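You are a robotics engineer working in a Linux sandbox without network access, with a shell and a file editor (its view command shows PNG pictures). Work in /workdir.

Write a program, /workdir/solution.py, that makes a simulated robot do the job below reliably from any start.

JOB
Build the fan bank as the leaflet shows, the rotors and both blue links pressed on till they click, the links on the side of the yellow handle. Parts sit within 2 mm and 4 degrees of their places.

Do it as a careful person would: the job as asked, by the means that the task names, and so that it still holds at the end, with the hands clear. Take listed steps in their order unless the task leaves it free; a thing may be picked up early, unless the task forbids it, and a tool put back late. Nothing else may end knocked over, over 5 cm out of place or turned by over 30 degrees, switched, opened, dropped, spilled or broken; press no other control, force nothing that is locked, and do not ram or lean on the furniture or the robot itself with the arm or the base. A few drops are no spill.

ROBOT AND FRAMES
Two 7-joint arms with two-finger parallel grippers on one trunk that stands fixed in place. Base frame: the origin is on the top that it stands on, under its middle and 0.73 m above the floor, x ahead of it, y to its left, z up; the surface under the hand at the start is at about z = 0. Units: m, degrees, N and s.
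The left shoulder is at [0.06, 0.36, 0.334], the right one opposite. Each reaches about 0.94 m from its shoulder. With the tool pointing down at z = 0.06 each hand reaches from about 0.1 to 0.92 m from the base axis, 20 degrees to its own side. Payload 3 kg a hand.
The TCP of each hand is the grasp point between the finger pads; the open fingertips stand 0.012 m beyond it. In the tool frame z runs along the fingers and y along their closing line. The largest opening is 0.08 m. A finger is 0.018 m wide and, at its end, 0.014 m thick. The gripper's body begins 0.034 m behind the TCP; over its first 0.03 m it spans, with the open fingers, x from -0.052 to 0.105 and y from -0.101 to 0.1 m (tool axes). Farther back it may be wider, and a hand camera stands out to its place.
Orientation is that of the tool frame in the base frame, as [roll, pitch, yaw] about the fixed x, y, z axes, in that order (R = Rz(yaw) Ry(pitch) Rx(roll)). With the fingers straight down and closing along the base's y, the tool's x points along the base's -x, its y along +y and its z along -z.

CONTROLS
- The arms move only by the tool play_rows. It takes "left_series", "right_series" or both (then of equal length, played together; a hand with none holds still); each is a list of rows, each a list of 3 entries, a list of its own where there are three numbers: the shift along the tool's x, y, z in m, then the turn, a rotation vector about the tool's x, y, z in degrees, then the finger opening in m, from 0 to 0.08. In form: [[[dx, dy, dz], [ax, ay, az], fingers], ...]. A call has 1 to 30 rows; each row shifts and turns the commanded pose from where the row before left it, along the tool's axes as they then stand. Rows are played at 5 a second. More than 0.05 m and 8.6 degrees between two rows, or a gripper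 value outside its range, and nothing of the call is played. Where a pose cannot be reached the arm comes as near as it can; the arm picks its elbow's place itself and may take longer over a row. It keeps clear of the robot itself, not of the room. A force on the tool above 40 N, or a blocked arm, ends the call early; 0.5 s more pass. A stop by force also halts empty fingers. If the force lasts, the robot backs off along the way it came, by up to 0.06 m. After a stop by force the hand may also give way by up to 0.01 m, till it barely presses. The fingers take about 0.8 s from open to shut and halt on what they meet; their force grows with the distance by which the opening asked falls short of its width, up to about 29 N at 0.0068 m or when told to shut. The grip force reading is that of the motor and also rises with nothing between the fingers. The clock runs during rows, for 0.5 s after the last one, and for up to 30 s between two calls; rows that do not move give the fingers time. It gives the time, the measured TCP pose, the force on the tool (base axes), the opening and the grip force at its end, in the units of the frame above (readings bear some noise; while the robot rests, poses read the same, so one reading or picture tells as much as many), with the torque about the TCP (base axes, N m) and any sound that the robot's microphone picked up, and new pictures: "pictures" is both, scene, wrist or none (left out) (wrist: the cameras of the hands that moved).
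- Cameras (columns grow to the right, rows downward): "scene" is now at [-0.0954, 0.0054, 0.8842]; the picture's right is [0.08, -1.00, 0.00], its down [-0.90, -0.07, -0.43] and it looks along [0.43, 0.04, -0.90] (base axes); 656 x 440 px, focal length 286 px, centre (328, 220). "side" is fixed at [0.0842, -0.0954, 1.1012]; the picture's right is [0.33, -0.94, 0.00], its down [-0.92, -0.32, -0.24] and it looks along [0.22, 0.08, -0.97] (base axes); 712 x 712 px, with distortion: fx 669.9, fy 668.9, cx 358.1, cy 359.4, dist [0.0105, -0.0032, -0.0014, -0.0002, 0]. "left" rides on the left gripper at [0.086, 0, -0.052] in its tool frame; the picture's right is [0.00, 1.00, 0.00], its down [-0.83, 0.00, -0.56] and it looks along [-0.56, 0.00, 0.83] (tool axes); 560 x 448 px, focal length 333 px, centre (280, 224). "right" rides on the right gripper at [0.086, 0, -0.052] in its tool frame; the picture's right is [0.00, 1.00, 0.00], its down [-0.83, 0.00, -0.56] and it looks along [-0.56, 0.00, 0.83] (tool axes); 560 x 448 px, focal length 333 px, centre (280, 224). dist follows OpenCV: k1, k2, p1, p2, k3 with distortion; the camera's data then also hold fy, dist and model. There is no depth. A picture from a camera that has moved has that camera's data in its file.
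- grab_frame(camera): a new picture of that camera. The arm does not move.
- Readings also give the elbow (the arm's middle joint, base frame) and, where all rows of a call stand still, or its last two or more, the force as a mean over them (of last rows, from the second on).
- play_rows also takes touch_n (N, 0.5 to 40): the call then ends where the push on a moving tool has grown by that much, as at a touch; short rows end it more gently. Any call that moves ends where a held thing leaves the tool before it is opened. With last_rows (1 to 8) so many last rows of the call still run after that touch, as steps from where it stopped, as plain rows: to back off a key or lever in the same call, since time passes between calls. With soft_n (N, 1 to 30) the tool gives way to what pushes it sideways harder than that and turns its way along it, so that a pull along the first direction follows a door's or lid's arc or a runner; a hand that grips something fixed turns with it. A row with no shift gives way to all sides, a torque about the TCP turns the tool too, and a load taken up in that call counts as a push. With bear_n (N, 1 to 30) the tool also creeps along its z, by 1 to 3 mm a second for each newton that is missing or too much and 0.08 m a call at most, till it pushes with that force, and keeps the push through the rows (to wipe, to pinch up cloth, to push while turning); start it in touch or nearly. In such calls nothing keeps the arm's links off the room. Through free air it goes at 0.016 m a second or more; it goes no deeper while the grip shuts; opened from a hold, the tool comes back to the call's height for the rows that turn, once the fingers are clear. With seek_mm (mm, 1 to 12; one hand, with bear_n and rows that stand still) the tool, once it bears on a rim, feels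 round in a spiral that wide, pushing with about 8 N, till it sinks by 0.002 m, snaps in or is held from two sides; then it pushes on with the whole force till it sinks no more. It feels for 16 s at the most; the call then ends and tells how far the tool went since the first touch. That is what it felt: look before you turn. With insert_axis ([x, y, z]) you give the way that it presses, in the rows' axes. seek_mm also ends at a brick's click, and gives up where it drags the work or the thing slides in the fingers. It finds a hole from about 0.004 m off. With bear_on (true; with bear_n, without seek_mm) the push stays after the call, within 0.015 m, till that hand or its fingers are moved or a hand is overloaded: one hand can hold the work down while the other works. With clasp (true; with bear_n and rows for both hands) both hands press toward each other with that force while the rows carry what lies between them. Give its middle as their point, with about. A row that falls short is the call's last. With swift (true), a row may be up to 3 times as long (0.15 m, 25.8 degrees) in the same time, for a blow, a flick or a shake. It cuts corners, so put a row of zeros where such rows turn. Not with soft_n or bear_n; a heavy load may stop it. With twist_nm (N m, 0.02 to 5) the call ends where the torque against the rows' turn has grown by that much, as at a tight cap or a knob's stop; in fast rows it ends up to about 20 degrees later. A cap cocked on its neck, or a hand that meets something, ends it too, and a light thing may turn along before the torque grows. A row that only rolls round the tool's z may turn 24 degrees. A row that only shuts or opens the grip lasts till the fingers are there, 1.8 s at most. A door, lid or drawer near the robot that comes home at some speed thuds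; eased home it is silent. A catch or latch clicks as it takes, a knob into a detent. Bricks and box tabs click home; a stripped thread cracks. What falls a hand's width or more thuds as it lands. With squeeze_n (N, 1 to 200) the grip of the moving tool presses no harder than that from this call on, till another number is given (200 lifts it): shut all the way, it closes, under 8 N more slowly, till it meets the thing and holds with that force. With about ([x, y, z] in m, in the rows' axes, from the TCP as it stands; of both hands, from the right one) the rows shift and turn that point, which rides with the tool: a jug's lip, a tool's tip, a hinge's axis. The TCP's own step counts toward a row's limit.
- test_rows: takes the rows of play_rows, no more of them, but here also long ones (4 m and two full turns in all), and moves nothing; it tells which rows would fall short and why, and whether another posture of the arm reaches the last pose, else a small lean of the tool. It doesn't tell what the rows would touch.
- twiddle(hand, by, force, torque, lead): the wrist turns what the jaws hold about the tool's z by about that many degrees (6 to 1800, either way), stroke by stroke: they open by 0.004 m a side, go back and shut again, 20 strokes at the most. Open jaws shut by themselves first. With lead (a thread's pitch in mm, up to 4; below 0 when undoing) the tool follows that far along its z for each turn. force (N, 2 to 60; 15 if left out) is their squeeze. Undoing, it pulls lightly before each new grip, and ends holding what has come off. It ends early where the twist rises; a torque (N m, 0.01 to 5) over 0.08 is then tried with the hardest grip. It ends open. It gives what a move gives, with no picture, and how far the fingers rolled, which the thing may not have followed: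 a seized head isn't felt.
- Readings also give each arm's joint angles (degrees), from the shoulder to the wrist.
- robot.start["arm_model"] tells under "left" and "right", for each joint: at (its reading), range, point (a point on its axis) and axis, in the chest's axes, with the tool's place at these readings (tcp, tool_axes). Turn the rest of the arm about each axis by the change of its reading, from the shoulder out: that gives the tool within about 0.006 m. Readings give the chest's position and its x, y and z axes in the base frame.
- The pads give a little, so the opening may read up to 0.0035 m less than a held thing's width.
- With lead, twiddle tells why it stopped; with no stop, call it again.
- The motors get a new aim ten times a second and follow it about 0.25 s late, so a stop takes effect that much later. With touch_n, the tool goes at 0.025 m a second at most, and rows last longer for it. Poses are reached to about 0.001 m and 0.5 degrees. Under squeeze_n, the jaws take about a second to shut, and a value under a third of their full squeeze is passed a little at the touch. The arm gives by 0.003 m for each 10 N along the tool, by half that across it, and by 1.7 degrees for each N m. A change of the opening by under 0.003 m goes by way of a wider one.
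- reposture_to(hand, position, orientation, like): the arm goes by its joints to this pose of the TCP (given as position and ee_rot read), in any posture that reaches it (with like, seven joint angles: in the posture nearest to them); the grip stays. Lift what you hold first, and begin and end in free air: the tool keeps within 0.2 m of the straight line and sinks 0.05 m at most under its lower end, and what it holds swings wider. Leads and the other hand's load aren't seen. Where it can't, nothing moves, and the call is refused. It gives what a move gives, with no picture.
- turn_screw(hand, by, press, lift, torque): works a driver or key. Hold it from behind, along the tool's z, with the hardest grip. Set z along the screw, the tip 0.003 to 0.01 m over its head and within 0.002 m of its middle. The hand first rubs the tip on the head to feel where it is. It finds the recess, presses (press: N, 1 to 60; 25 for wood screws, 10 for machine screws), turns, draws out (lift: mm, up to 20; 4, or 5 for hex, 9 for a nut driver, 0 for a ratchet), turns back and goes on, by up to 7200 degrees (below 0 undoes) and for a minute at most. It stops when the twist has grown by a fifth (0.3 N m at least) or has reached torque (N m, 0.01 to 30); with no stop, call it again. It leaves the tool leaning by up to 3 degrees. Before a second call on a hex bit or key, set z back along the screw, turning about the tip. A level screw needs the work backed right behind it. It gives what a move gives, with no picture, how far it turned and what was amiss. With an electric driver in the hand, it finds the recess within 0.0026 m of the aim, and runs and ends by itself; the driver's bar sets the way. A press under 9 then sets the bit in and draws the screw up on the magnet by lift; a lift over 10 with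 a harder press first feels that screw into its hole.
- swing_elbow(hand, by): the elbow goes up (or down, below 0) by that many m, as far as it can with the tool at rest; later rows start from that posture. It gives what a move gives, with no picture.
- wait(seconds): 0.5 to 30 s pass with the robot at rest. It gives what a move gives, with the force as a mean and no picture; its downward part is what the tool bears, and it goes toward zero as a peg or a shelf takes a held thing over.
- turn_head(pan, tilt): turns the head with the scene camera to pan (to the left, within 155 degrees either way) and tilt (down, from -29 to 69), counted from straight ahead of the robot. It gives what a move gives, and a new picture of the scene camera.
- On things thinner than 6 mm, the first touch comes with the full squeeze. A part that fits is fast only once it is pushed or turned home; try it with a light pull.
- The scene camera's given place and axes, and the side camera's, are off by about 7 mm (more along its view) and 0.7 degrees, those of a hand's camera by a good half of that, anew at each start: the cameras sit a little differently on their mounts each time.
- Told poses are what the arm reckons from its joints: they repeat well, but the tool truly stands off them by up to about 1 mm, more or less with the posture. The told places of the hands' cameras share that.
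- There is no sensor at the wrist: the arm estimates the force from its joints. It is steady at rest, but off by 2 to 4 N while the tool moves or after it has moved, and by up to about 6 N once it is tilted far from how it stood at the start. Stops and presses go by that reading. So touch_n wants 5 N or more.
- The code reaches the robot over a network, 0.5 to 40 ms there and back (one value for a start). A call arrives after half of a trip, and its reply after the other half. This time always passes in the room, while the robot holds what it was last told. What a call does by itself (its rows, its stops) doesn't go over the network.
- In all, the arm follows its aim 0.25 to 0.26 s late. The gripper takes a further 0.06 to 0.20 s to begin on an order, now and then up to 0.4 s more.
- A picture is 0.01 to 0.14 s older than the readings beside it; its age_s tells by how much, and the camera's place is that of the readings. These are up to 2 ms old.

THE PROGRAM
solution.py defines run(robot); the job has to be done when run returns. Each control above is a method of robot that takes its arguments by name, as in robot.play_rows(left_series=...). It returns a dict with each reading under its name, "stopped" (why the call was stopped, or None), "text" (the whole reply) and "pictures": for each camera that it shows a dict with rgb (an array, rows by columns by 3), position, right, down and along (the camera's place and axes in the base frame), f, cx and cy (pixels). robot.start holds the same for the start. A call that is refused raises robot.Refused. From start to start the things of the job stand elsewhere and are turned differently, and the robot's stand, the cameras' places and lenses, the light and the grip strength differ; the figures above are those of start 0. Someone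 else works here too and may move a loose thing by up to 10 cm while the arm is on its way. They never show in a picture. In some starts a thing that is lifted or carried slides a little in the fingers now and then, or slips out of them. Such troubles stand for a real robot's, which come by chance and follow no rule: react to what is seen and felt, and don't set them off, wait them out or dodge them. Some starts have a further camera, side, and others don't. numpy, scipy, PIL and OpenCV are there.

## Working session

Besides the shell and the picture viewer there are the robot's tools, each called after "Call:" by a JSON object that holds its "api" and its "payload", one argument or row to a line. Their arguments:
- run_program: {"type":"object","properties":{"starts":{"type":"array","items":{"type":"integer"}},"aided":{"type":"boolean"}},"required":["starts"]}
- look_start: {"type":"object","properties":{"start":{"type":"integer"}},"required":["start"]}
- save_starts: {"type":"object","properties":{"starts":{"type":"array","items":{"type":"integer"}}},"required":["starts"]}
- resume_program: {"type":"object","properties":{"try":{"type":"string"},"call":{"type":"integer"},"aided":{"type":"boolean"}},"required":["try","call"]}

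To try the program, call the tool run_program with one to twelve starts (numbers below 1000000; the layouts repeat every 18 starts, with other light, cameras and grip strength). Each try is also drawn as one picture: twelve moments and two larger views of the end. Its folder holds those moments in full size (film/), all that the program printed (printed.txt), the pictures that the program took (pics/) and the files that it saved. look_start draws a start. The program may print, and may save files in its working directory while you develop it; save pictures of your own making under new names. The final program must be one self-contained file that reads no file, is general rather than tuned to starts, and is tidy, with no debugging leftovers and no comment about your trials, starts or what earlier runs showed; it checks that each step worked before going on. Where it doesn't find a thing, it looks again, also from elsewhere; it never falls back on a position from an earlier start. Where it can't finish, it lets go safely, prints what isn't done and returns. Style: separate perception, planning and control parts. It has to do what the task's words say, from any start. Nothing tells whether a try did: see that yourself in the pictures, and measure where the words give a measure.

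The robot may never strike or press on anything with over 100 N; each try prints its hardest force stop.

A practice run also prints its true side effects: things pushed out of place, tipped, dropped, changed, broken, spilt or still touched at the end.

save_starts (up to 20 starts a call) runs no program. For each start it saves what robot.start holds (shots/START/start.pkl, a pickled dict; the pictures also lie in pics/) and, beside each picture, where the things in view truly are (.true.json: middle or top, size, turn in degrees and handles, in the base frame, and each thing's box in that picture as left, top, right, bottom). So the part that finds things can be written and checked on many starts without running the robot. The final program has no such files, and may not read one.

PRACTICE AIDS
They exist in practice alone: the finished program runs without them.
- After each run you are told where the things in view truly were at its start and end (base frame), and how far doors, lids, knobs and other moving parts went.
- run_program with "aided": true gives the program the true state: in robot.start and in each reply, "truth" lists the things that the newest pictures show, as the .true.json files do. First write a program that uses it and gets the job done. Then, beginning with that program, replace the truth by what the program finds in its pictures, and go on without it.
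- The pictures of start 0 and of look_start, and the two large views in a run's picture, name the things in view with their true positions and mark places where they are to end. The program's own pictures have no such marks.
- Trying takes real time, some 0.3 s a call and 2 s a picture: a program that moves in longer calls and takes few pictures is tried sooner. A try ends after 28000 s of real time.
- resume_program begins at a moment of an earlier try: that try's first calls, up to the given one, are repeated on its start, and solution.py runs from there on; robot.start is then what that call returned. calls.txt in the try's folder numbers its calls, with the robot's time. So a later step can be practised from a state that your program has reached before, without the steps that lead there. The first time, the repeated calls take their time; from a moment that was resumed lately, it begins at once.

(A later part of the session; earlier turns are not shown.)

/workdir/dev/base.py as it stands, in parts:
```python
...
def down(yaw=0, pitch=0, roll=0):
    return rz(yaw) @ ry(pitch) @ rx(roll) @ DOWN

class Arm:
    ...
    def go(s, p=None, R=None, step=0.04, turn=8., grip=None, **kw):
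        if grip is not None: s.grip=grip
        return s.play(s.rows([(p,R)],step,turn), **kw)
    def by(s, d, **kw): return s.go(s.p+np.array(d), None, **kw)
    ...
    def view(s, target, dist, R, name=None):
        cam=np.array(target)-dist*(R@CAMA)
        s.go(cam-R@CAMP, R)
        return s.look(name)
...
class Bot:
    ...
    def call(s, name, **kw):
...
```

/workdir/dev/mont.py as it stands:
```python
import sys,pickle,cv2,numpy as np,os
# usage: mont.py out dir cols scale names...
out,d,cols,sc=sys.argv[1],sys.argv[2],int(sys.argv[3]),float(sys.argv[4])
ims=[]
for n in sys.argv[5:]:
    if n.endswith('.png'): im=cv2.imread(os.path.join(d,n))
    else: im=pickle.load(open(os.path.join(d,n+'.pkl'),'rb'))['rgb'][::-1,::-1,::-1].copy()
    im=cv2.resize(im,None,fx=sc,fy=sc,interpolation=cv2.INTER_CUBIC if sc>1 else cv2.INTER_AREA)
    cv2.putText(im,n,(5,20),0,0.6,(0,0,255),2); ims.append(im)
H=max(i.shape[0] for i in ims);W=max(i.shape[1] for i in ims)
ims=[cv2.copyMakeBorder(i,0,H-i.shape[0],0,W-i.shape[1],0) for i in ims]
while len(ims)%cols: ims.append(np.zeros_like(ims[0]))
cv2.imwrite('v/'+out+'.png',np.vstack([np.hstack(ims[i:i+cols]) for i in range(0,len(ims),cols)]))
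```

View /workdir/v/a.png

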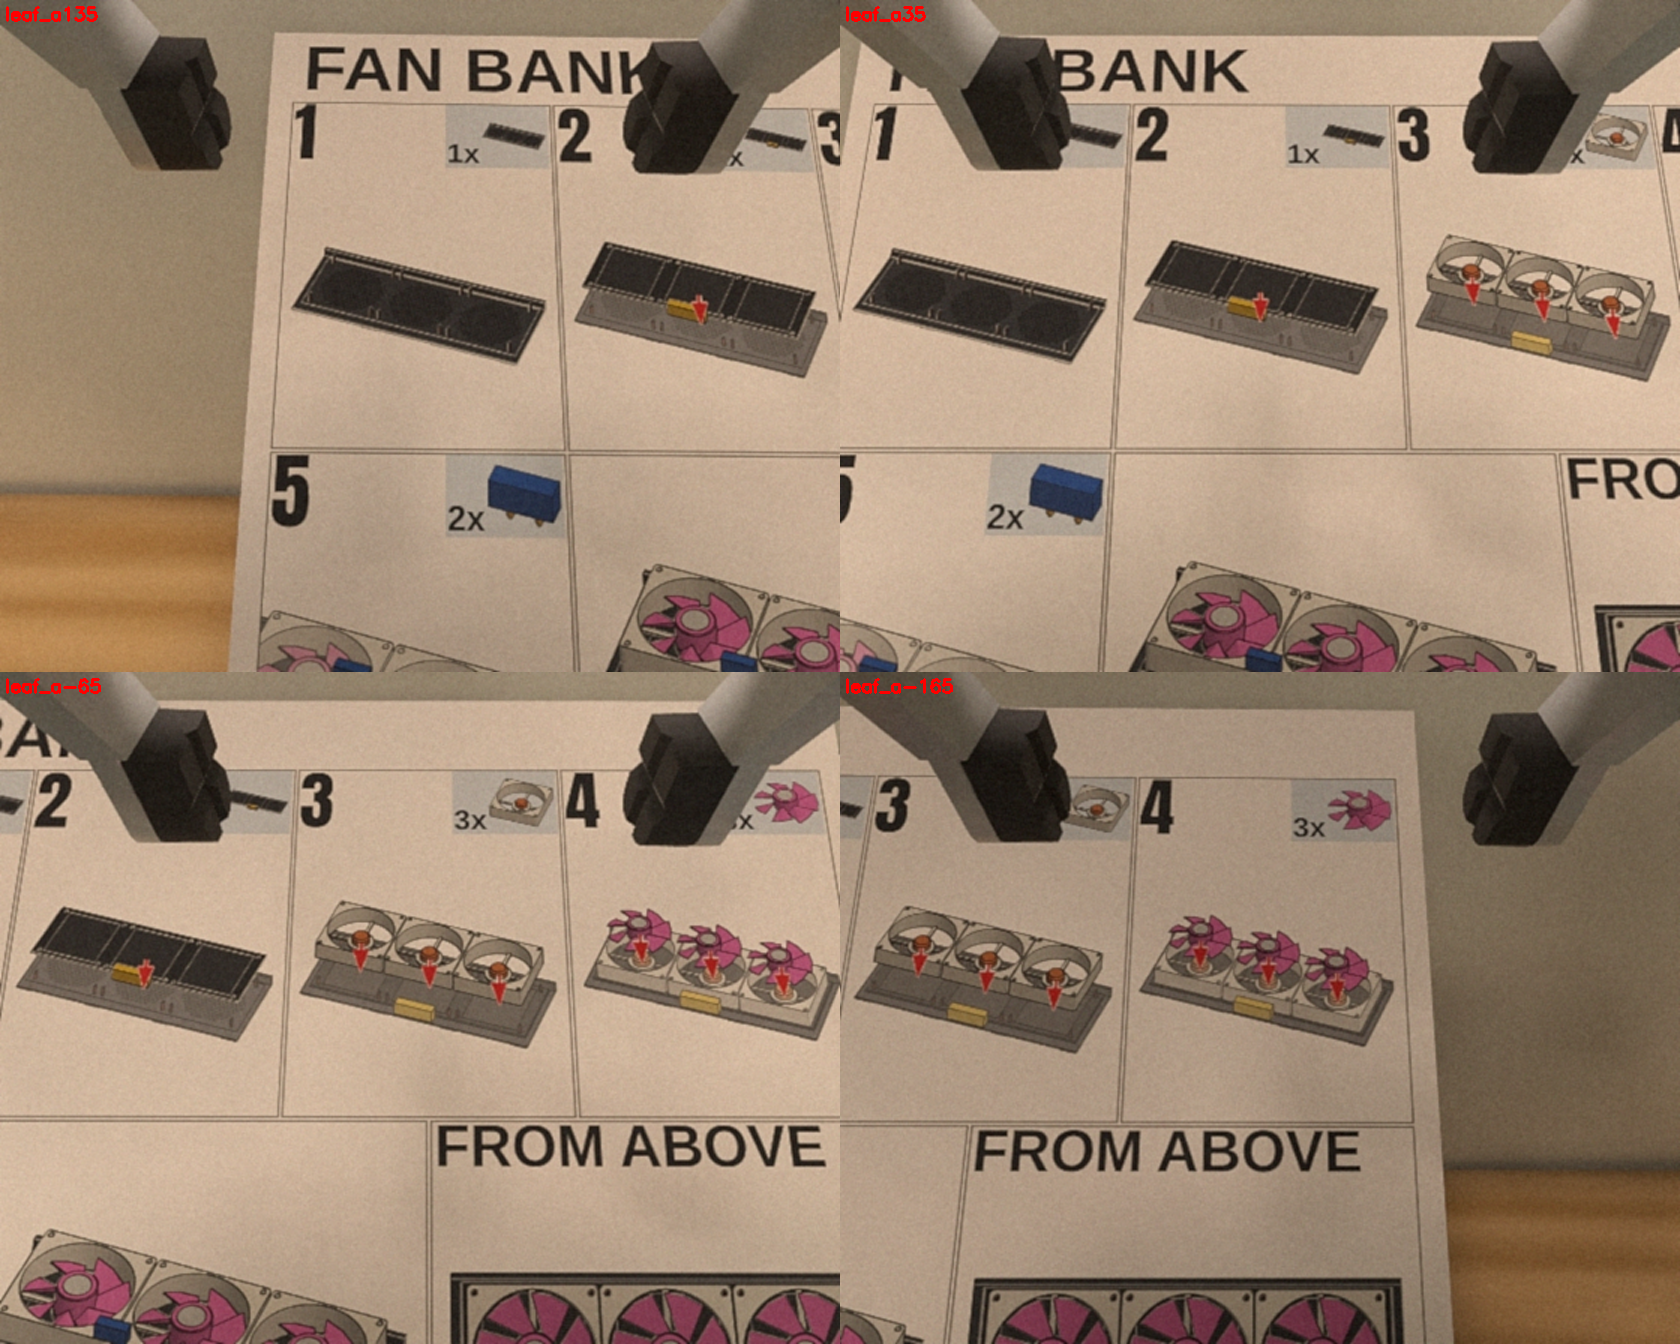

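View /workdir/v/b.png

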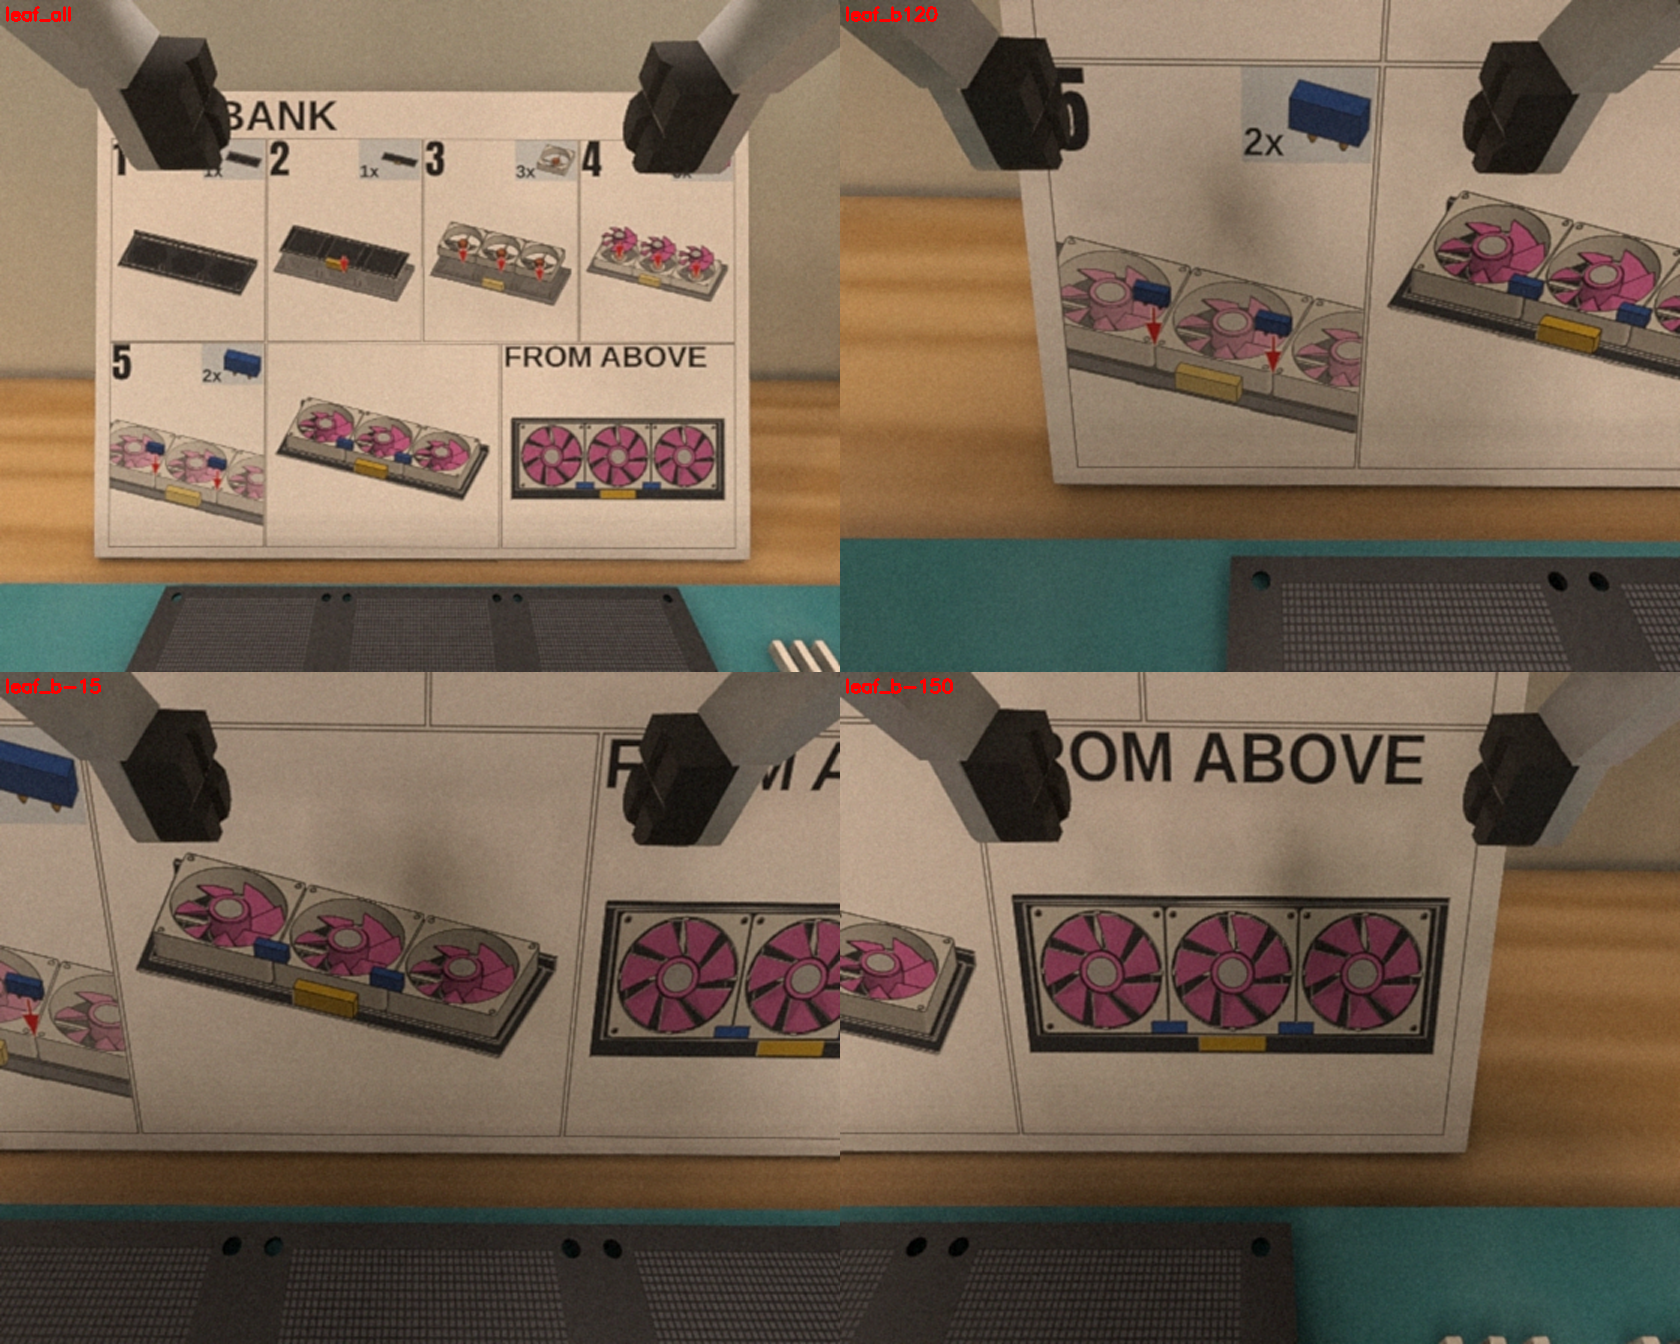

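View /workdir/v/c.png

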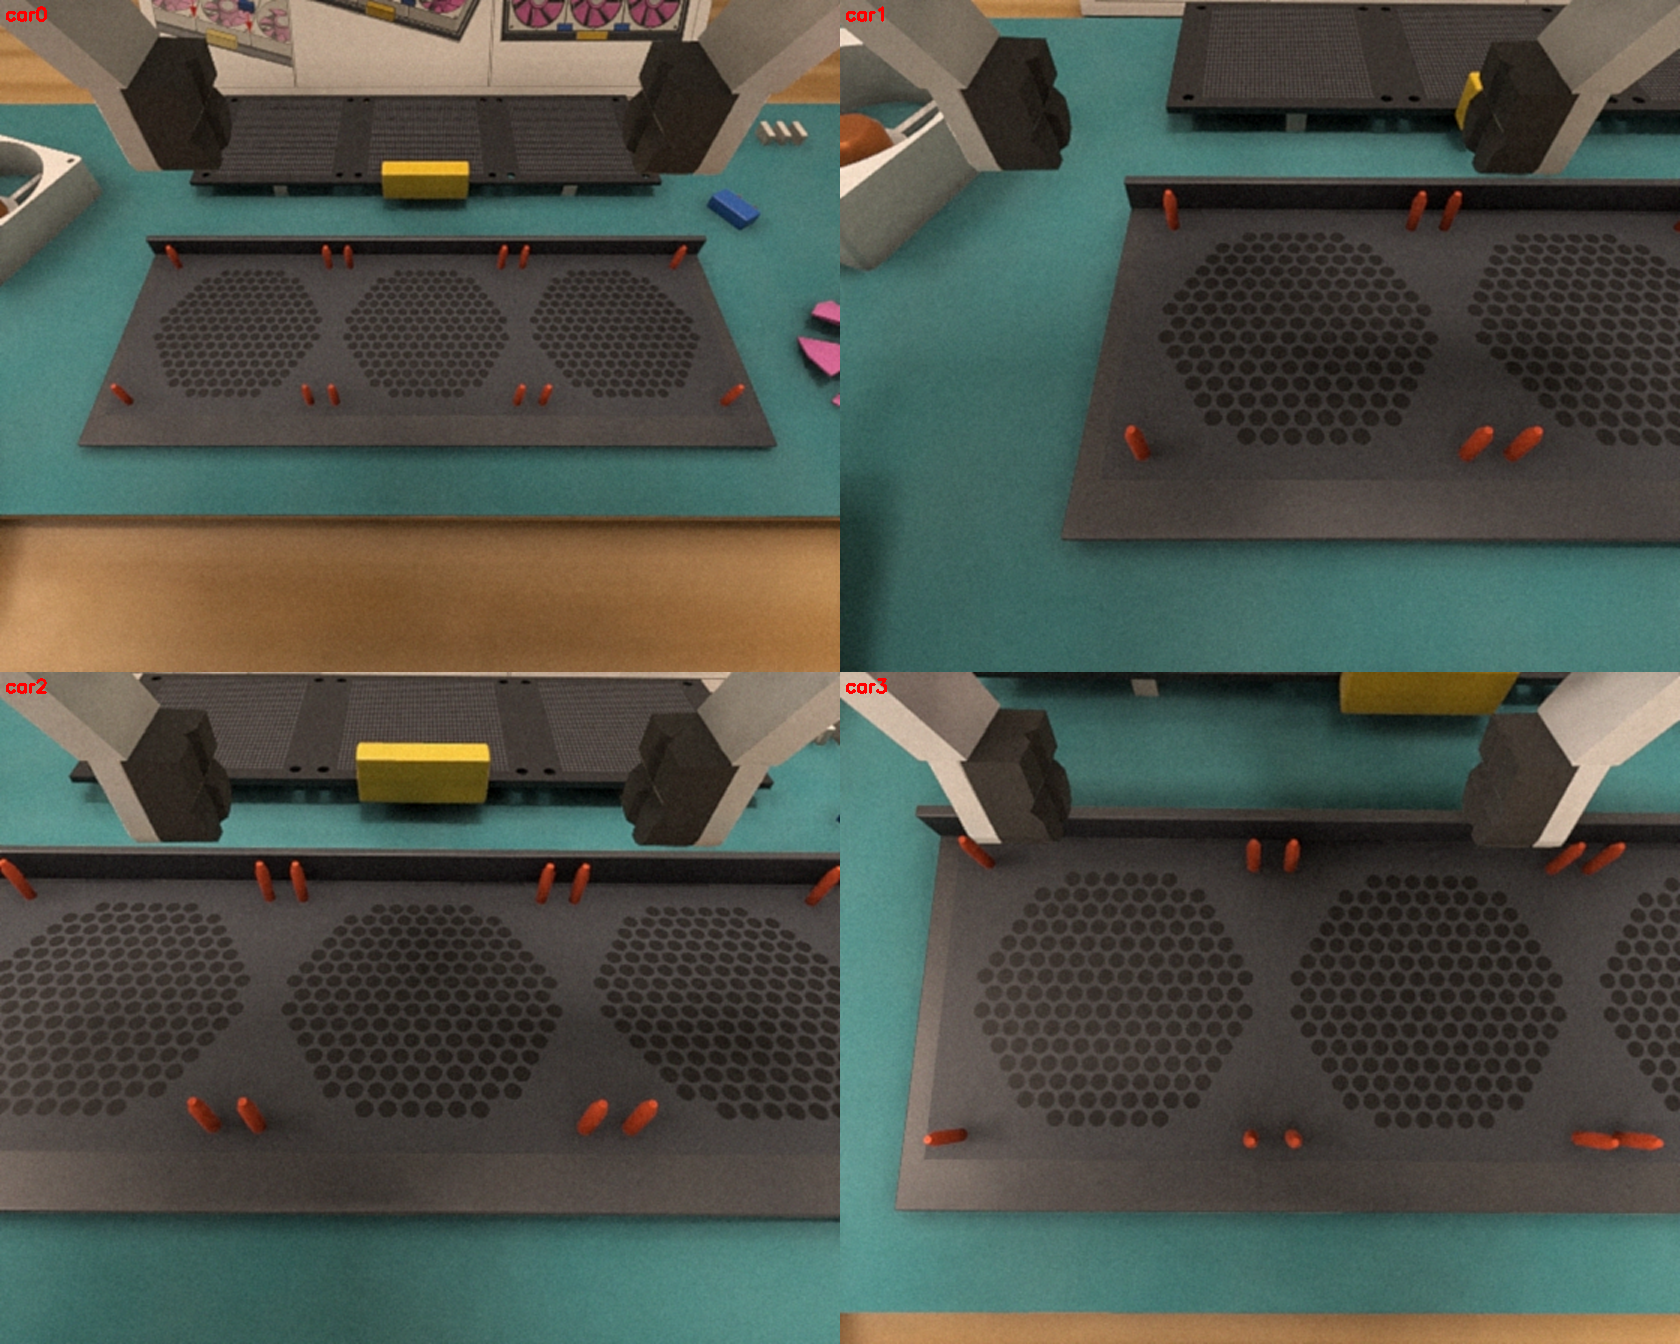

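View /workdir/v/d.png

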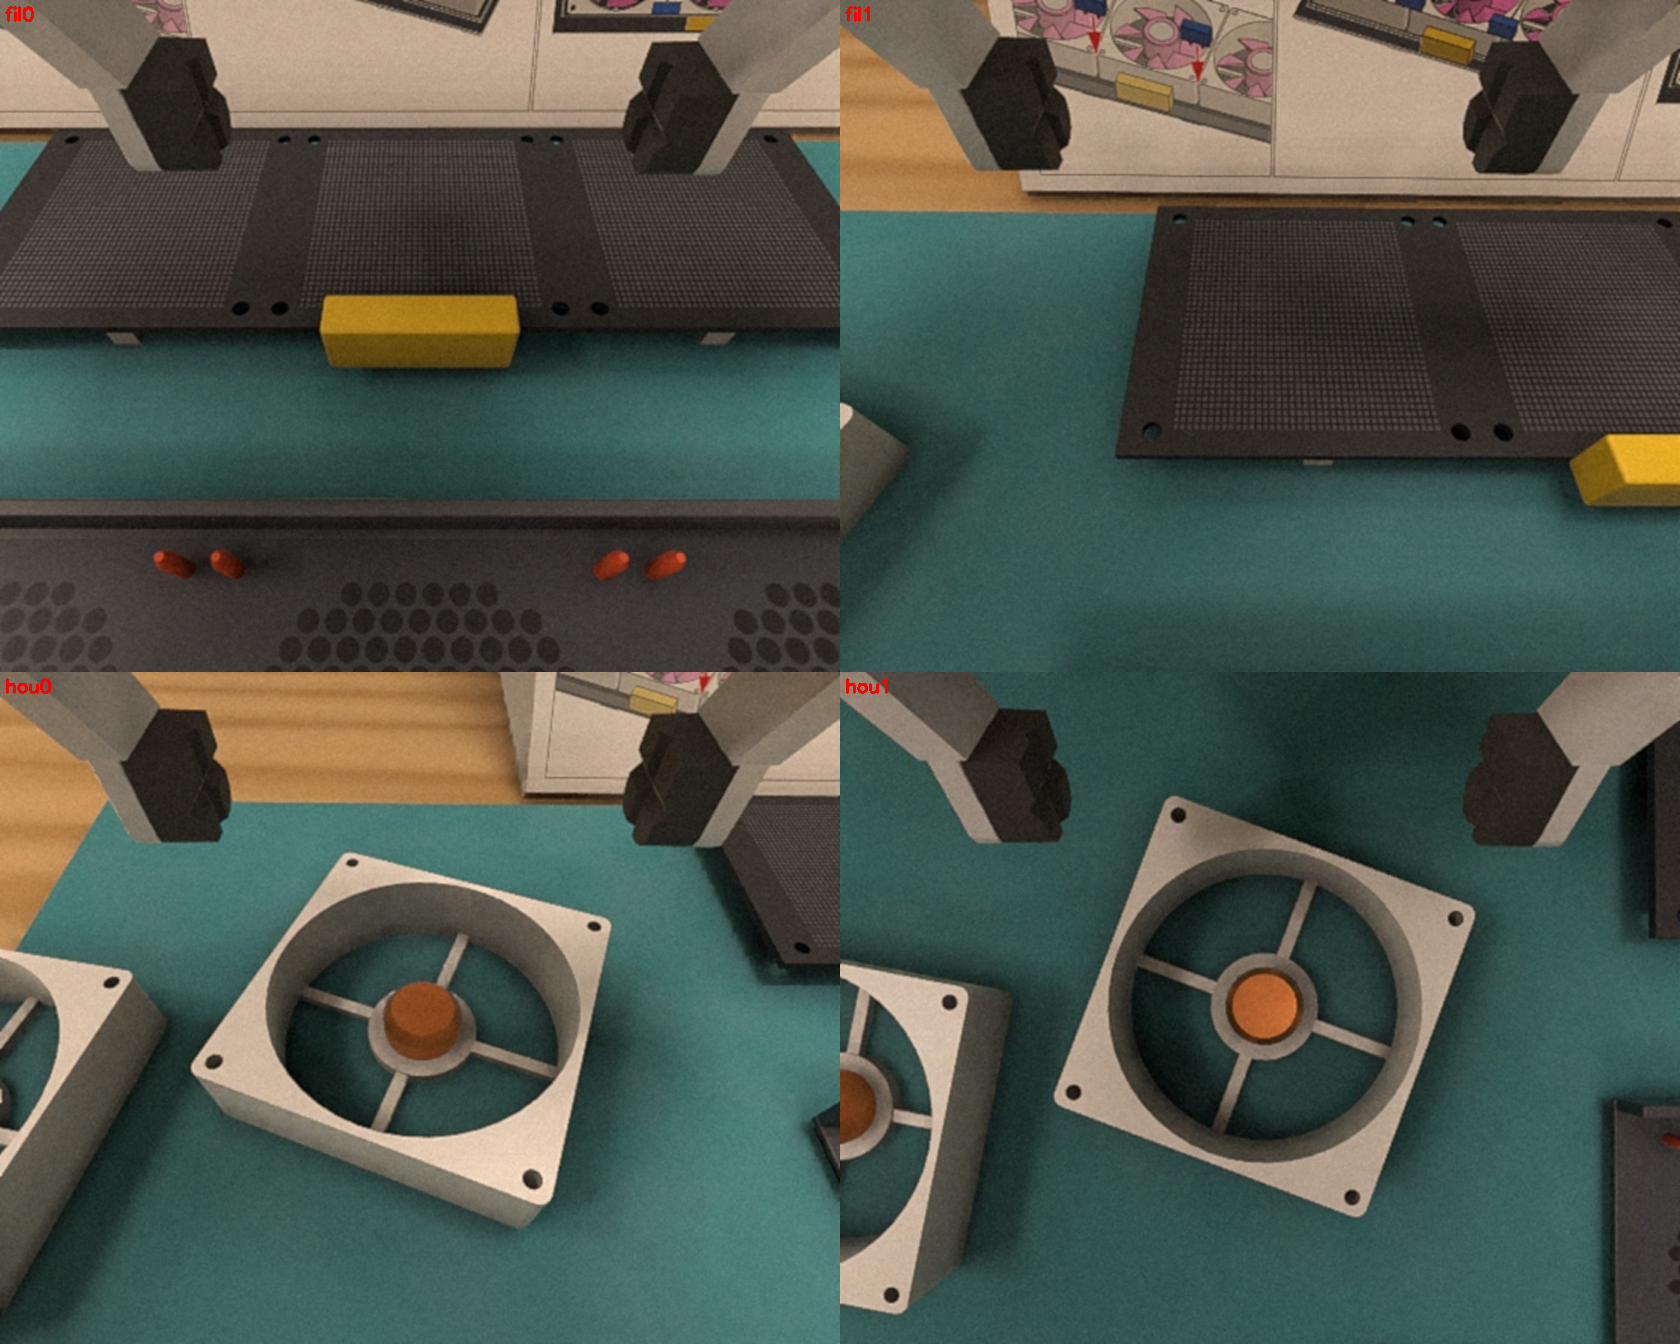

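```bash
cd /workdir; python3 dev/mont.py a runs/002_start0 3 1.1 rot0 rot1 hou2 lnk0 lnk1 lnk2 lnk3 lnk4 rack
```

```text
(no output)
```

View /workdir/v/a.png

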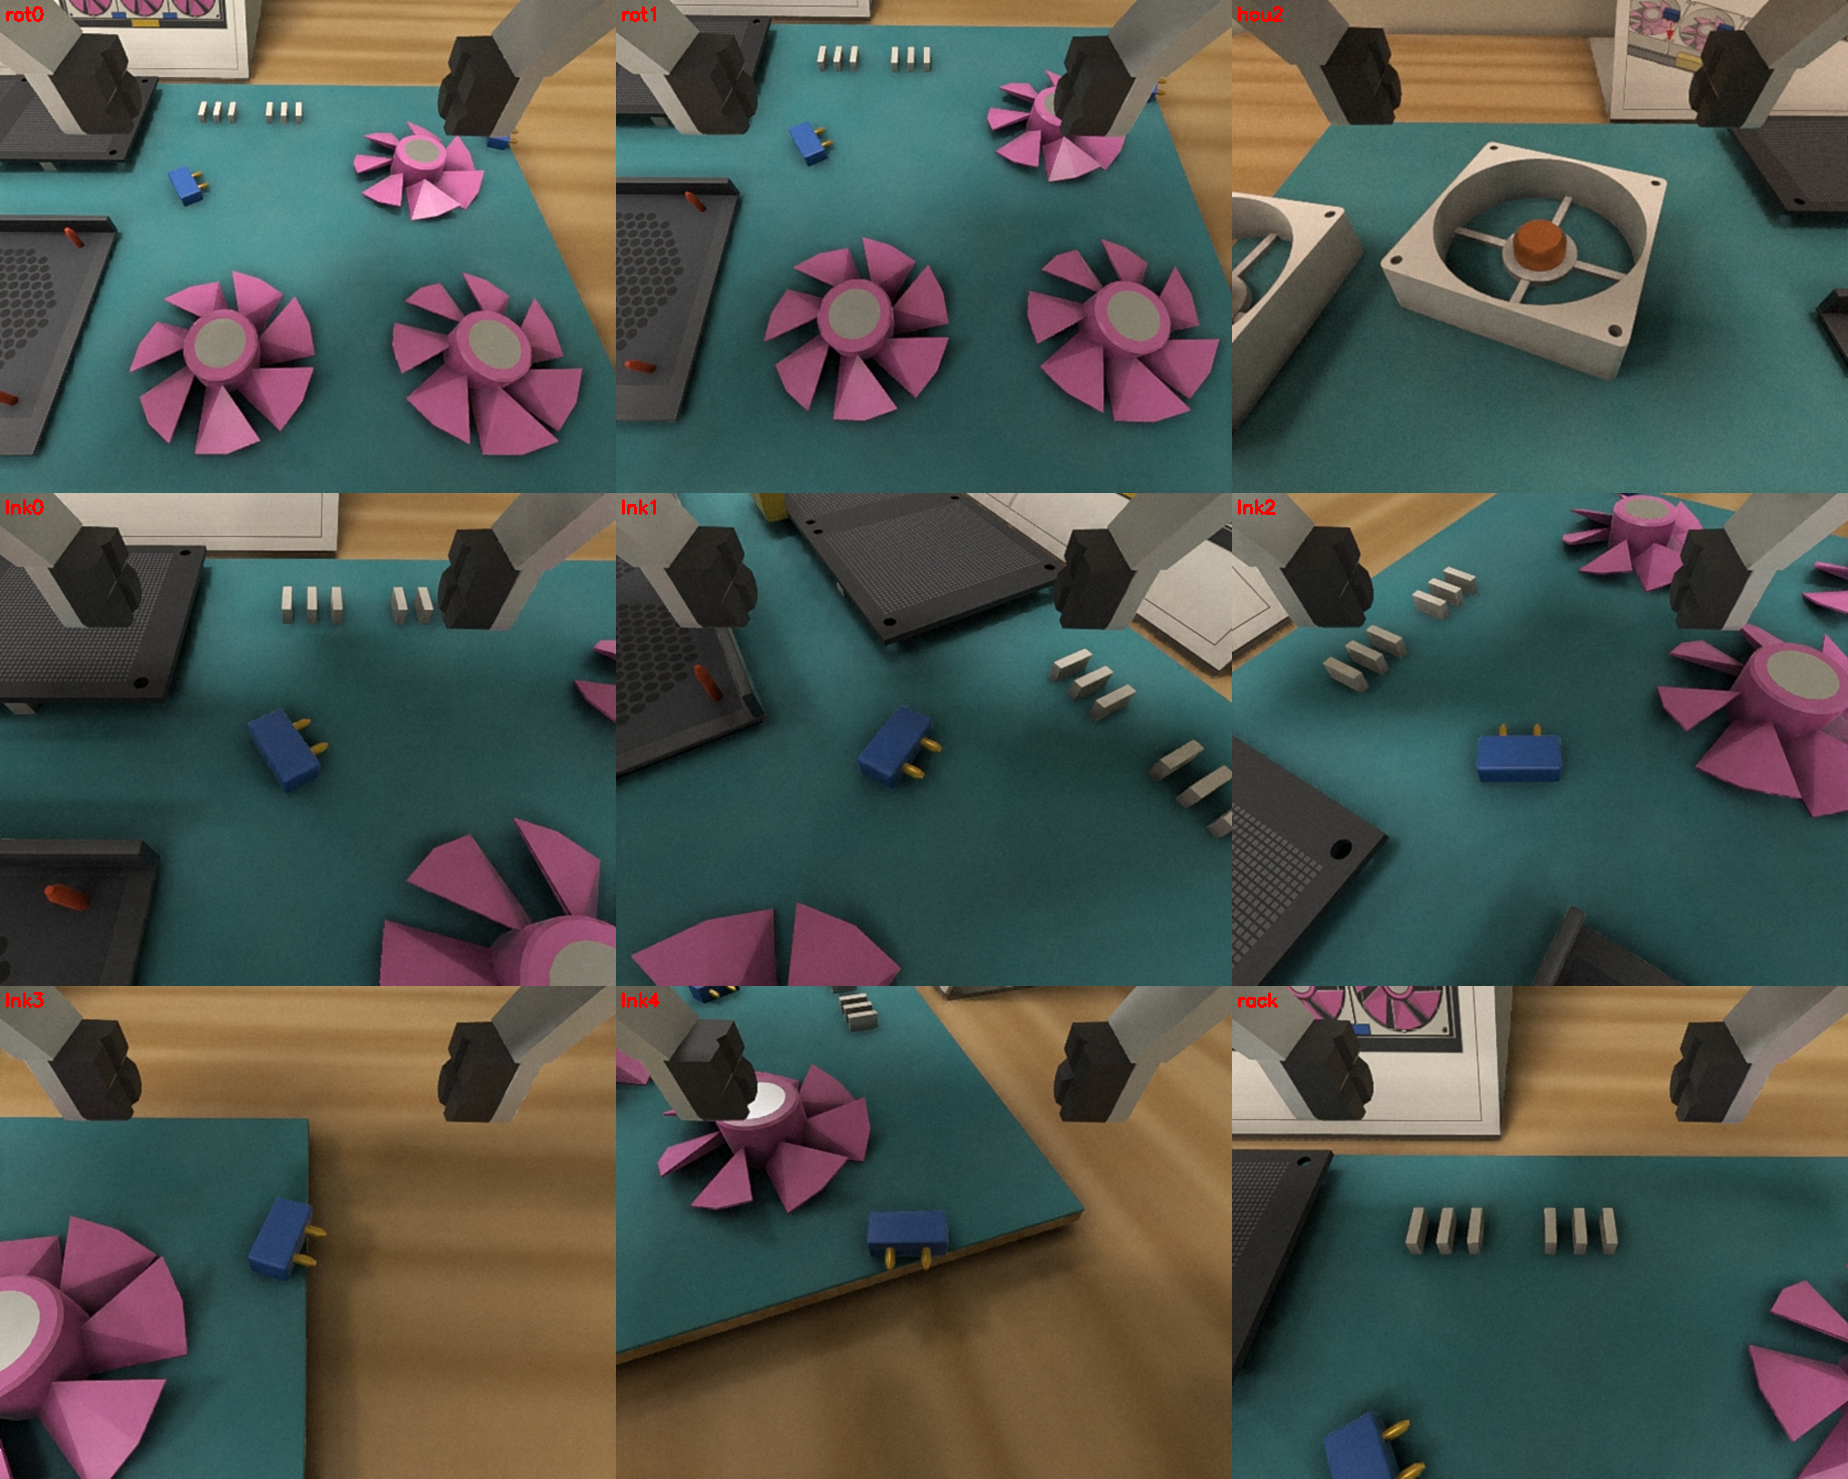

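View /workdir/runs/002_start0/film.png

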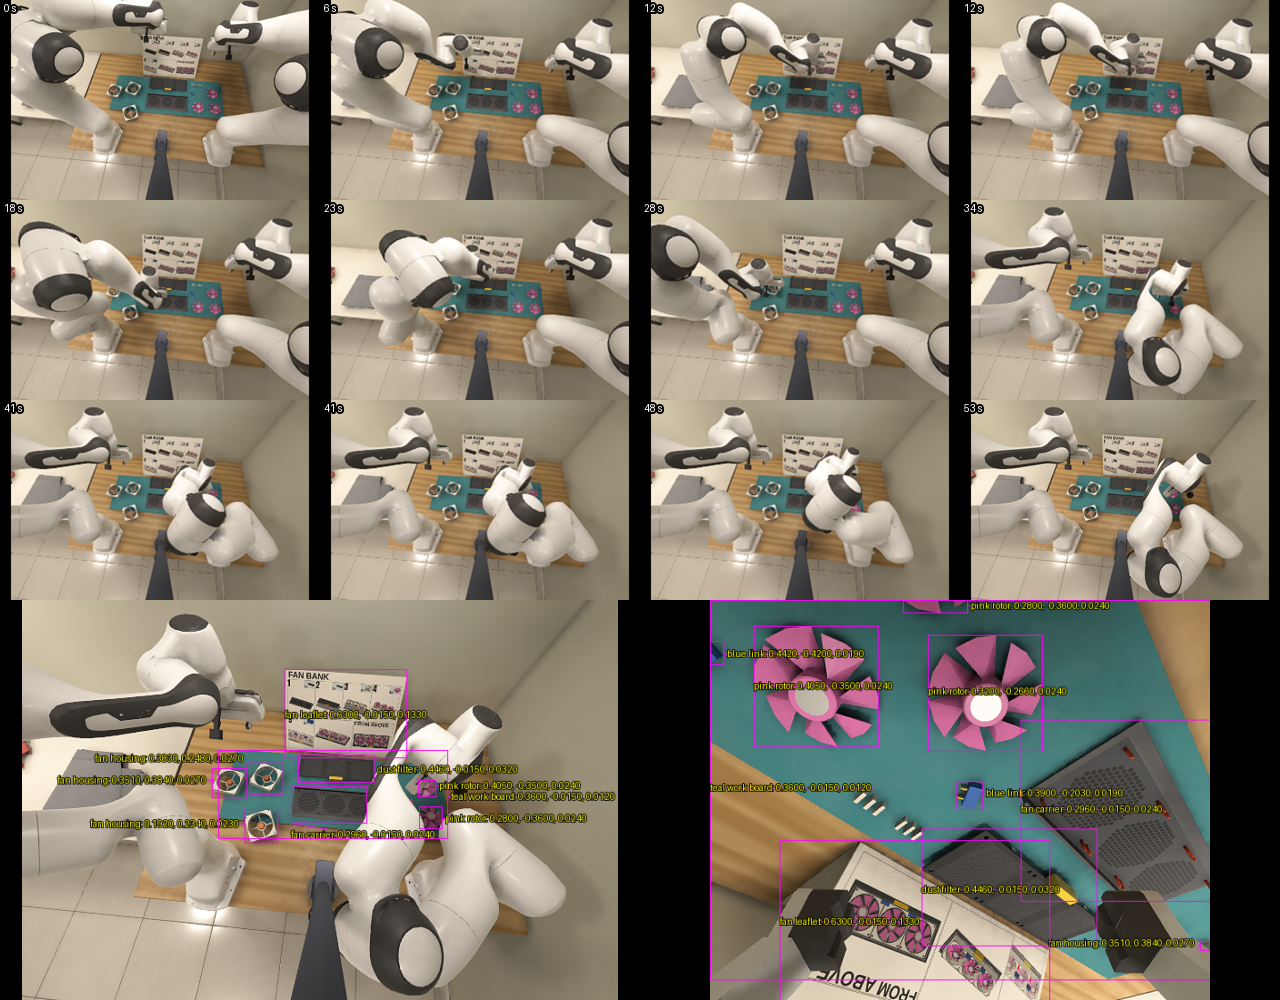

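```bash
cd /workdir
cat > dev/kin.py <<'EOF'
import numpy as np
from scipy.spatial.transform import Rotation as Rot

def unit(v):
    v = np.asarray(v, float)
    return v / np.maximum(np.linalg.norm(v, axis=-1, keepdims=True), 1e-12)

def spin(axis, angle):
    """Rotation matrices about one axis, for an array of angles in radians."""
    x, y, z = axis
    K = np.array([[0, -z, y], [z, 0, -x], [-y, x, 0]])
    a = np.asarray(angle, float)[..., None, None]
    return np.eye(3) + np.sin(a) * K + (1 - np.cos(a)) * (K @ K)

def apply(R, v):
    return np.einsum('...ij,...j->...i', R, v)

def angle_about(axis, u, v):
    """Angle about the axis that takes u to v."""
    dot = lambda a, b: np.sum(a * b, -1)
    return np.arctan2(dot(np.cross(u, v), axis), dot(u, v) - dot(u, axis) * dot(v, axis))

def angles_for_dot(axis, u, v, value):
    """Both angles by which u turns about the axis so that its dot product with v is value (nan if none)."""
    dot = lambda a, b: np.sum(a * b, -1)
    along = dot(u, axis) * dot(v, axis)
    a, b = dot(u, v) - along, dot(np.cross(axis, u), v)
    with np.errstate(invalid='ignore', divide='ignore'):
        half = np.arccos((value - along) / np.hypot(a, b))
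    return np.arctan2(b, a) + half, np.arctan2(b, a) - half

class Chain:
    def __init__(s, model, chest, axes):
        C = np.array(axes, float).T
        s.at = np.radians(model['at']); s.range = np.radians(model['range'])
        s.point = np.array(model['point']) @ C.T + chest
        s.axis = unit(np.array(model['axis']) @ C.T)
        s.tcp = C @ model['tcp'] + chest
        s.tool = C @ np.array(model['tool_axes']).T
    def frames(s, q):
        q = np.atleast_2d(q); R = np.tile(np.eye(3), (len(q), 1, 1)); t = np.zeros((len(q), 3)); out = []
        for k in range(7):
            S = spin(s.axis[k], q[:, k] - s.at[k])
            t = t + apply(R, s.point[k] - S @ s.point[k]); R = R @ S
            out.append((R, t))
        return out
    def fk(s, q):
        R, t = s.frames(q)[-1]
        return apply(R, s.tcp) + t, R @ s.tool
    def joints(s, q):
        return np.stack([apply(R, s.point[k]) + t for k, (R, t) in enumerate(s.frames(q))], 1)
    def ik(s, p, R, step=3.0):
        a, P = s.axis, s.point
        S, W = P[1], P[5]
        d7 = np.arange(s.range[6, 0], s.range[6, 1], np.radians(step)) - s.at[6]
        G = R @ s.tool.T
        G6 = G @ spin(a[6], -d7)
        wrist = p + G @ (P[6] - s.tcp) + apply(G6, W - P[6]) - S
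        u, v = W - P[3], S - P[3]
        out = []
        for d4 in angles_for_dot(a[3], u, v, (u @ u + v @ v - np.sum(wrist ** 2, 1)) / 2):
            R4 = spin(a[3], d4)
            reach = apply(R4, u) - v
            local = apply(R4.transpose(0, 2, 1), reach)
            seen = apply(G6.transpose(0, 2, 1), wrist)
            for d6 in angles_for_dot(a[5], seen, a[4], local @ a[4]):
                R6 = spin(a[5], d6)
                d5 = angle_about(a[4], apply(R6, seen), local)
                G3 = G6 @ (R4 @ spin(a[4], d5) @ R6).transpose(0, 2, 1)
                upper = G3 @ a[2]
                for d2 in angles_for_dot(a[1], a[2], a[0], upper @ a[0]):
                    R2 = spin(a[1], d2)
                    d1 = angle_about(a[0], R2 @ a[2], upper)
                    R3 = (spin(a[0], d1) @ R2).transpose(0, 2, 1) @ G3
                    d3 = angle_about(a[2], a[1], R3 @ a[1])
                    out.append(np.stack([d1, d2, d3, d4, d5, d6, d7], 1))
        q = np.concatenate(out) + s.at
        mid = s.range.mean(1)
        q = (q - mid + np.pi) % (2 * np.pi) - np.pi + mid
        with np.errstate(invalid='ignore'):
            return q[np.all((q > s.range[:, 0]) & (q < s.range[:, 1]), 1)]
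EOF
cat > dev/t_kin.py <<'EOF'
import sys,pickle,time; sys.path.insert(0,'dev')
from base import *; from kin import *
np.set_printoptions(precision=3,suppress=True,linewidth=150)
d=pickle.load(open('shots/0/start.pkl','rb'))
ch={k:Chain(d['arm_model'][k],d['chest position'],d['chest axes']) for k in ('left','right')}
for s in range(1,5):
    e=pickle.load(open(f'shots/{s}/start.pkl','rb'))
    for k in ch: print(ch[k].fk(np.radians(e[k+'_joint angles']))[0][0]-e[k+'_position'])
c=ch['right']
for p in ([0.28,-0.46,0.04],[0.23,-0.51,0.04],[0.23,-0.39,0.04],[0.207,-0.502,0.025],[0.28,-0.24,0.04]):
    t=time.time(); q=c.ik(np.array(p),down(),6); print(p,len(q),time.time()-t)
    if len(q):
        P,R=c.fk(q); print('err',np.abs(P-p).max())
        m=np.degrees(np.minimum(q-c.range[:,0],c.range[:,1]-q).min(1))
        J=c.joints(q)
        for i in np.argsort(-m)[:6]: print(np.degrees(q[i]).round(),round(m[i],1),'elbow',J[i,3],'wrist',J[i,5])
EOF
python3 dev/t_kin.py
```

```text
[-0.    -0.001 -0.   ]
[ 0. -0.  0.]
[ 0.    -0.    -0.001]
[-0.    -0.001 -0.   ]
[-0. -0. -0.]
[-0. -0. -0.]
[-0.  0.  0.]
[ 0. -0.  0.]
[0.28, -0.46, 0.04] 57 0.002506256103515625
err 7.918612626250932e-05
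[ -36.   18.   23.  155.  141.  -11. -155.] 18.8 elbow [ 0.215 -0.433  0.612] wrist [ 0.36  -0.423  0.247]
[ -34.   18.   20.  154.  146.  -11. -161.] 18.4 elbow [ 0.217 -0.432  0.611] wrist [ 0.363 -0.431  0.247]
[ -38.   18.   26.  156.  136.  -11. -149.] 17.7 elbow [ 0.214 -0.433  0.613] wrist [ 0.355 -0.415  0.247]
[ -11.   17.  -27.  157. -133.  -11.   97.] 17.2 elbow [ 0.215 -0.427  0.613] wrist [ 0.291 -0.547  0.247]
[ -39.   17.   29.  157.  131.  -11. -143.] 16.6 elbow [ 0.212 -0.433  0.614] wrist [ 0.35  -0.407  0.247]
[  -9.   17.  -30.  158. -128.  -11.   91.] 16.0 elbow [ 0.215 -0.426  0.614] wrist [ 0.282 -0.548  0.247]
[0.23, -0.51, 0.04] 69 0.0019426345825195312
err 8.064054491296879e-05
[ -48.   16.   18.  157.  147.   -9. -179.] 16.7 elbow [ 0.188 -0.466  0.615] wrist [ 0.318 -0.508  0.247]
[ -34.   16.  -20.  157. -143.   -9.   91.] 16.5 elbow [ 0.18  -0.473  0.616] wrist [ 0.232 -0.598  0.247]
[ -49.   16.   20.  158.  143.   -9. -173.] 16.4 elbow [ 0.187 -0.465  0.616] wrist [ 0.317 -0.499  0.247]
[ -35.   16.  -17.  157. -148.   -9.   97.] 16.0 elbow [ 0.181 -0.474  0.615] wrist [ 0.241 -0.597  0.247]
[ -33.   16.  -22.  158. -139.   -9.   85.] 15.6 elbow [ 0.178 -0.473  0.617] wrist [ 0.222 -0.598  0.247]
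[ -50.   16.   22.  159.  138.   -9. -167.] 15.4 elbow [ 0.187 -0.463  0.617] wrist [ 0.316 -0.49   0.247]
[0.23, -0.39, 0.04] 19 0.0018792152404785156
err 8.175881016186937e-05
[  -4.   12.    7.  166.  152.   -3. -149.] 8.5 elbow [ 0.205 -0.36   0.627] wrist [ 0.305 -0.345  0.247]
[  -5.   12.    7.  165.  156.   -3. -155.] 7.8 elbow [ 0.207 -0.364  0.626] wrist [ 0.31  -0.353  0.247]
[  -2.   12.    7.  166.  148.   -3. -143.] 7.7 elbow [ 0.204 -0.355  0.627] wrist [ 0.3   -0.337  0.247]
[   0.   11.    7.  167.  144.   -2. -137.] 6.9 elbow [ 0.202 -0.35   0.628] wrist [ 0.294 -0.33   0.247]
[   3.   11.    6.  168.  140.   -2. -131.] 5.9 elbow [ 0.199 -0.344  0.629] wrist [ 0.288 -0.324  0.247]
[ -25.   11.   -5.  168. -138.   -1.  109.] 5.6 elbow [ 0.184 -0.424  0.629] wrist [ 0.259 -0.473  0.247]
[0.207, -0.502, 0.025] 38 0.0018799304962158203
err 7.07430653269503e-05
[ -37.   17.    6.  160.  147.   -3. -179.] 14.0 elbow [ 0.202 -0.458  0.611] wrist [ 0.295 -0.5    0.232]
[ -51.   17.   -6.  160. -147.   -3.   91.] 14.0 elbow [ 0.163 -0.499  0.611] wrist [ 0.209 -0.59   0.232]
[ -36.   17.    6.  161.  143.   -3. -173.] 13.2 elbow [ 0.204 -0.452  0.612] wrist [ 0.294 -0.491  0.232]
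[ -53.   17.   -6.  161. -143.   -3.   85.] 13.2 elbow [ 0.157 -0.501  0.612] wrist [ 0.199 -0.59   0.232]
[ -39.   18.    6.  159.  152.   -4. -185.] 12.2 elbow [ 0.201 -0.462  0.611] wrist [ 0.295 -0.51   0.232]
[ -49.   18.   -6.  159. -152.   -4.   97.] 12.2 elbow [ 0.167 -0.497  0.611] wrist [ 0.218 -0.589  0.232]
[0.28, -0.24, 0.04] 56 0.0018665790557861328
err 8.168976851907761e-05
[  15.   19.   25.  154.  139.  -12. -101.] 20.2 elbow [ 0.217 -0.282  0.61 ] wrist [ 0.297 -0.154  0.247]
[  17.   19.   22.  153.  144.  -12. -107.] 19.7 elbow [ 0.217 -0.28   0.609] wrist [ 0.306 -0.156  0.247]
[ 13.  19.  28. 155. 134. -12. -95.] 19.1 elbow [ 0.217 -0.284  0.61 ] wrist [ 0.288 -0.152  0.247]
[ 11.  19.  31. 156. 129. -12. -89.] 18.0 elbow [ 0.217 -0.286  0.611] wrist [ 0.278 -0.152  0.247]
[  8.  19.  35. 157. 124. -13. -83.] 16.7 elbow [ 0.217 -0.289  0.612] wrist [ 0.269 -0.153  0.247]
[  39.   19.  -20.  152. -148.  -12. -191.] 15.9 elbow [ 0.213 -0.271  0.608] wrist [ 0.366 -0.257  0.247]
```

```bash
cd /workdir; cat >> dev/base.py <<'EOF'

def chains(robot):
    d=robot.start
    return {k:Chain(d['arm_model'][k],d['chest position'],d['chest axes']) for k in ('left','right')}
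def rpy(R): return Rot.from_matrix(R).as_euler('xyz',degrees=True).tolist()
def repost(b,arm,p,R,q):
    try:
        r=b.call('reposture_to',hand=arm.side,position=list(map(float,p)),orientation=rpy(R),like=np.degrees(q).tolist())
        print('   asked',np.degrees(q).round(),'got',arm.q,'t',r['clock'], 'p',arm.p)
        return True
    except b.robot.Refused as e:
        print('   refused',np.degrees(q).round(),e); return False
def best(c,p,R,pred=None):
    q=c.ik(np.array(p,float),R)
    if pred is not None and len(q): q=q[pred(np.degrees(q))]
    if not len(q): return None
    m=np.minimum(q-c.range[:,0],c.range[:,1]-q).min(1)
    return q[np.argmax(m)]
EOF
cat > dev/e2.py <<'EOF'
def run(robot):
    np.set_printoptions(precision=4,suppress=True,linewidth=150)
    b=Bot(robot,True); L,R=b.L,b.R; ch=chains(robot)
    L.go([0.40,0.30,0.34],down())
    c=ch['right']
    for p,yaw in (([0.28,-0.36,0.11],0),([0.23,-0.39,0.11],0),([0.23,-0.51,0.11],0),([0.207,-0.502,0.11],90),([0.19,-0.25,0.11],180)):
        q=best(c,p,down(yaw),lambda q:q[:,5]<20)
        print('--',p,yaw)
        if q is None: continue
        if repost(b,R,p,down(yaw),q):
            R.by([0,0,-0.04]); print(R.q,R.p,R.F)
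            R.by([0.03,0,0.0]); print(R.q,R.p,R.F)
            R.by([0,0,0.1]); print(R.q,R.p,R.F)
            R.by([0,0,0.0]); print(R.q,R.p,R.F)
    b.call('grab_frame',camera='scene')
    R.go([0.3,-0.05,0.2],down()); print(R.q,R.p,R.F)
    R.go([0.25,-0.05,0.1],down()); print(R.q,R.p,R.F)
    R.go([0.25,-0.05,0.2],down()); print(R.q,R.p,R.F)
    p=[0.40,-0.12,0.2]
    q=best(c,p,down(90),lambda q:q[:,5]>20)
    repost(b,R,p,down(90),q)
    # photograph the right hand with the left camera
    L.go([0.40,0.25,0.25],down(-90))
    for i,(yaw,dist) in enumerate(((90,0.25),(0,0.25),(0,0.17))):
        R.go(p,down(yaw))
        L.view([0.40,-0.12,0.23 if dist>0.2 else 0.21],dist,down(-90,-56),'hand%d'%i)
        print(R.q,R.p,R.R, L.p, L.q)
    print(robot.test_rows(right_series=[[[0,0,0.05],[0,0,0],0.08],[[0.2,-0.2,0.0],[0,0,0],0.08],[[0.6,0,0.0],[0,0,0],0.08]]))
EOF
cat dev/kin.py dev/base.py dev/e2.py > solution.py
```

```text
(no output)
```

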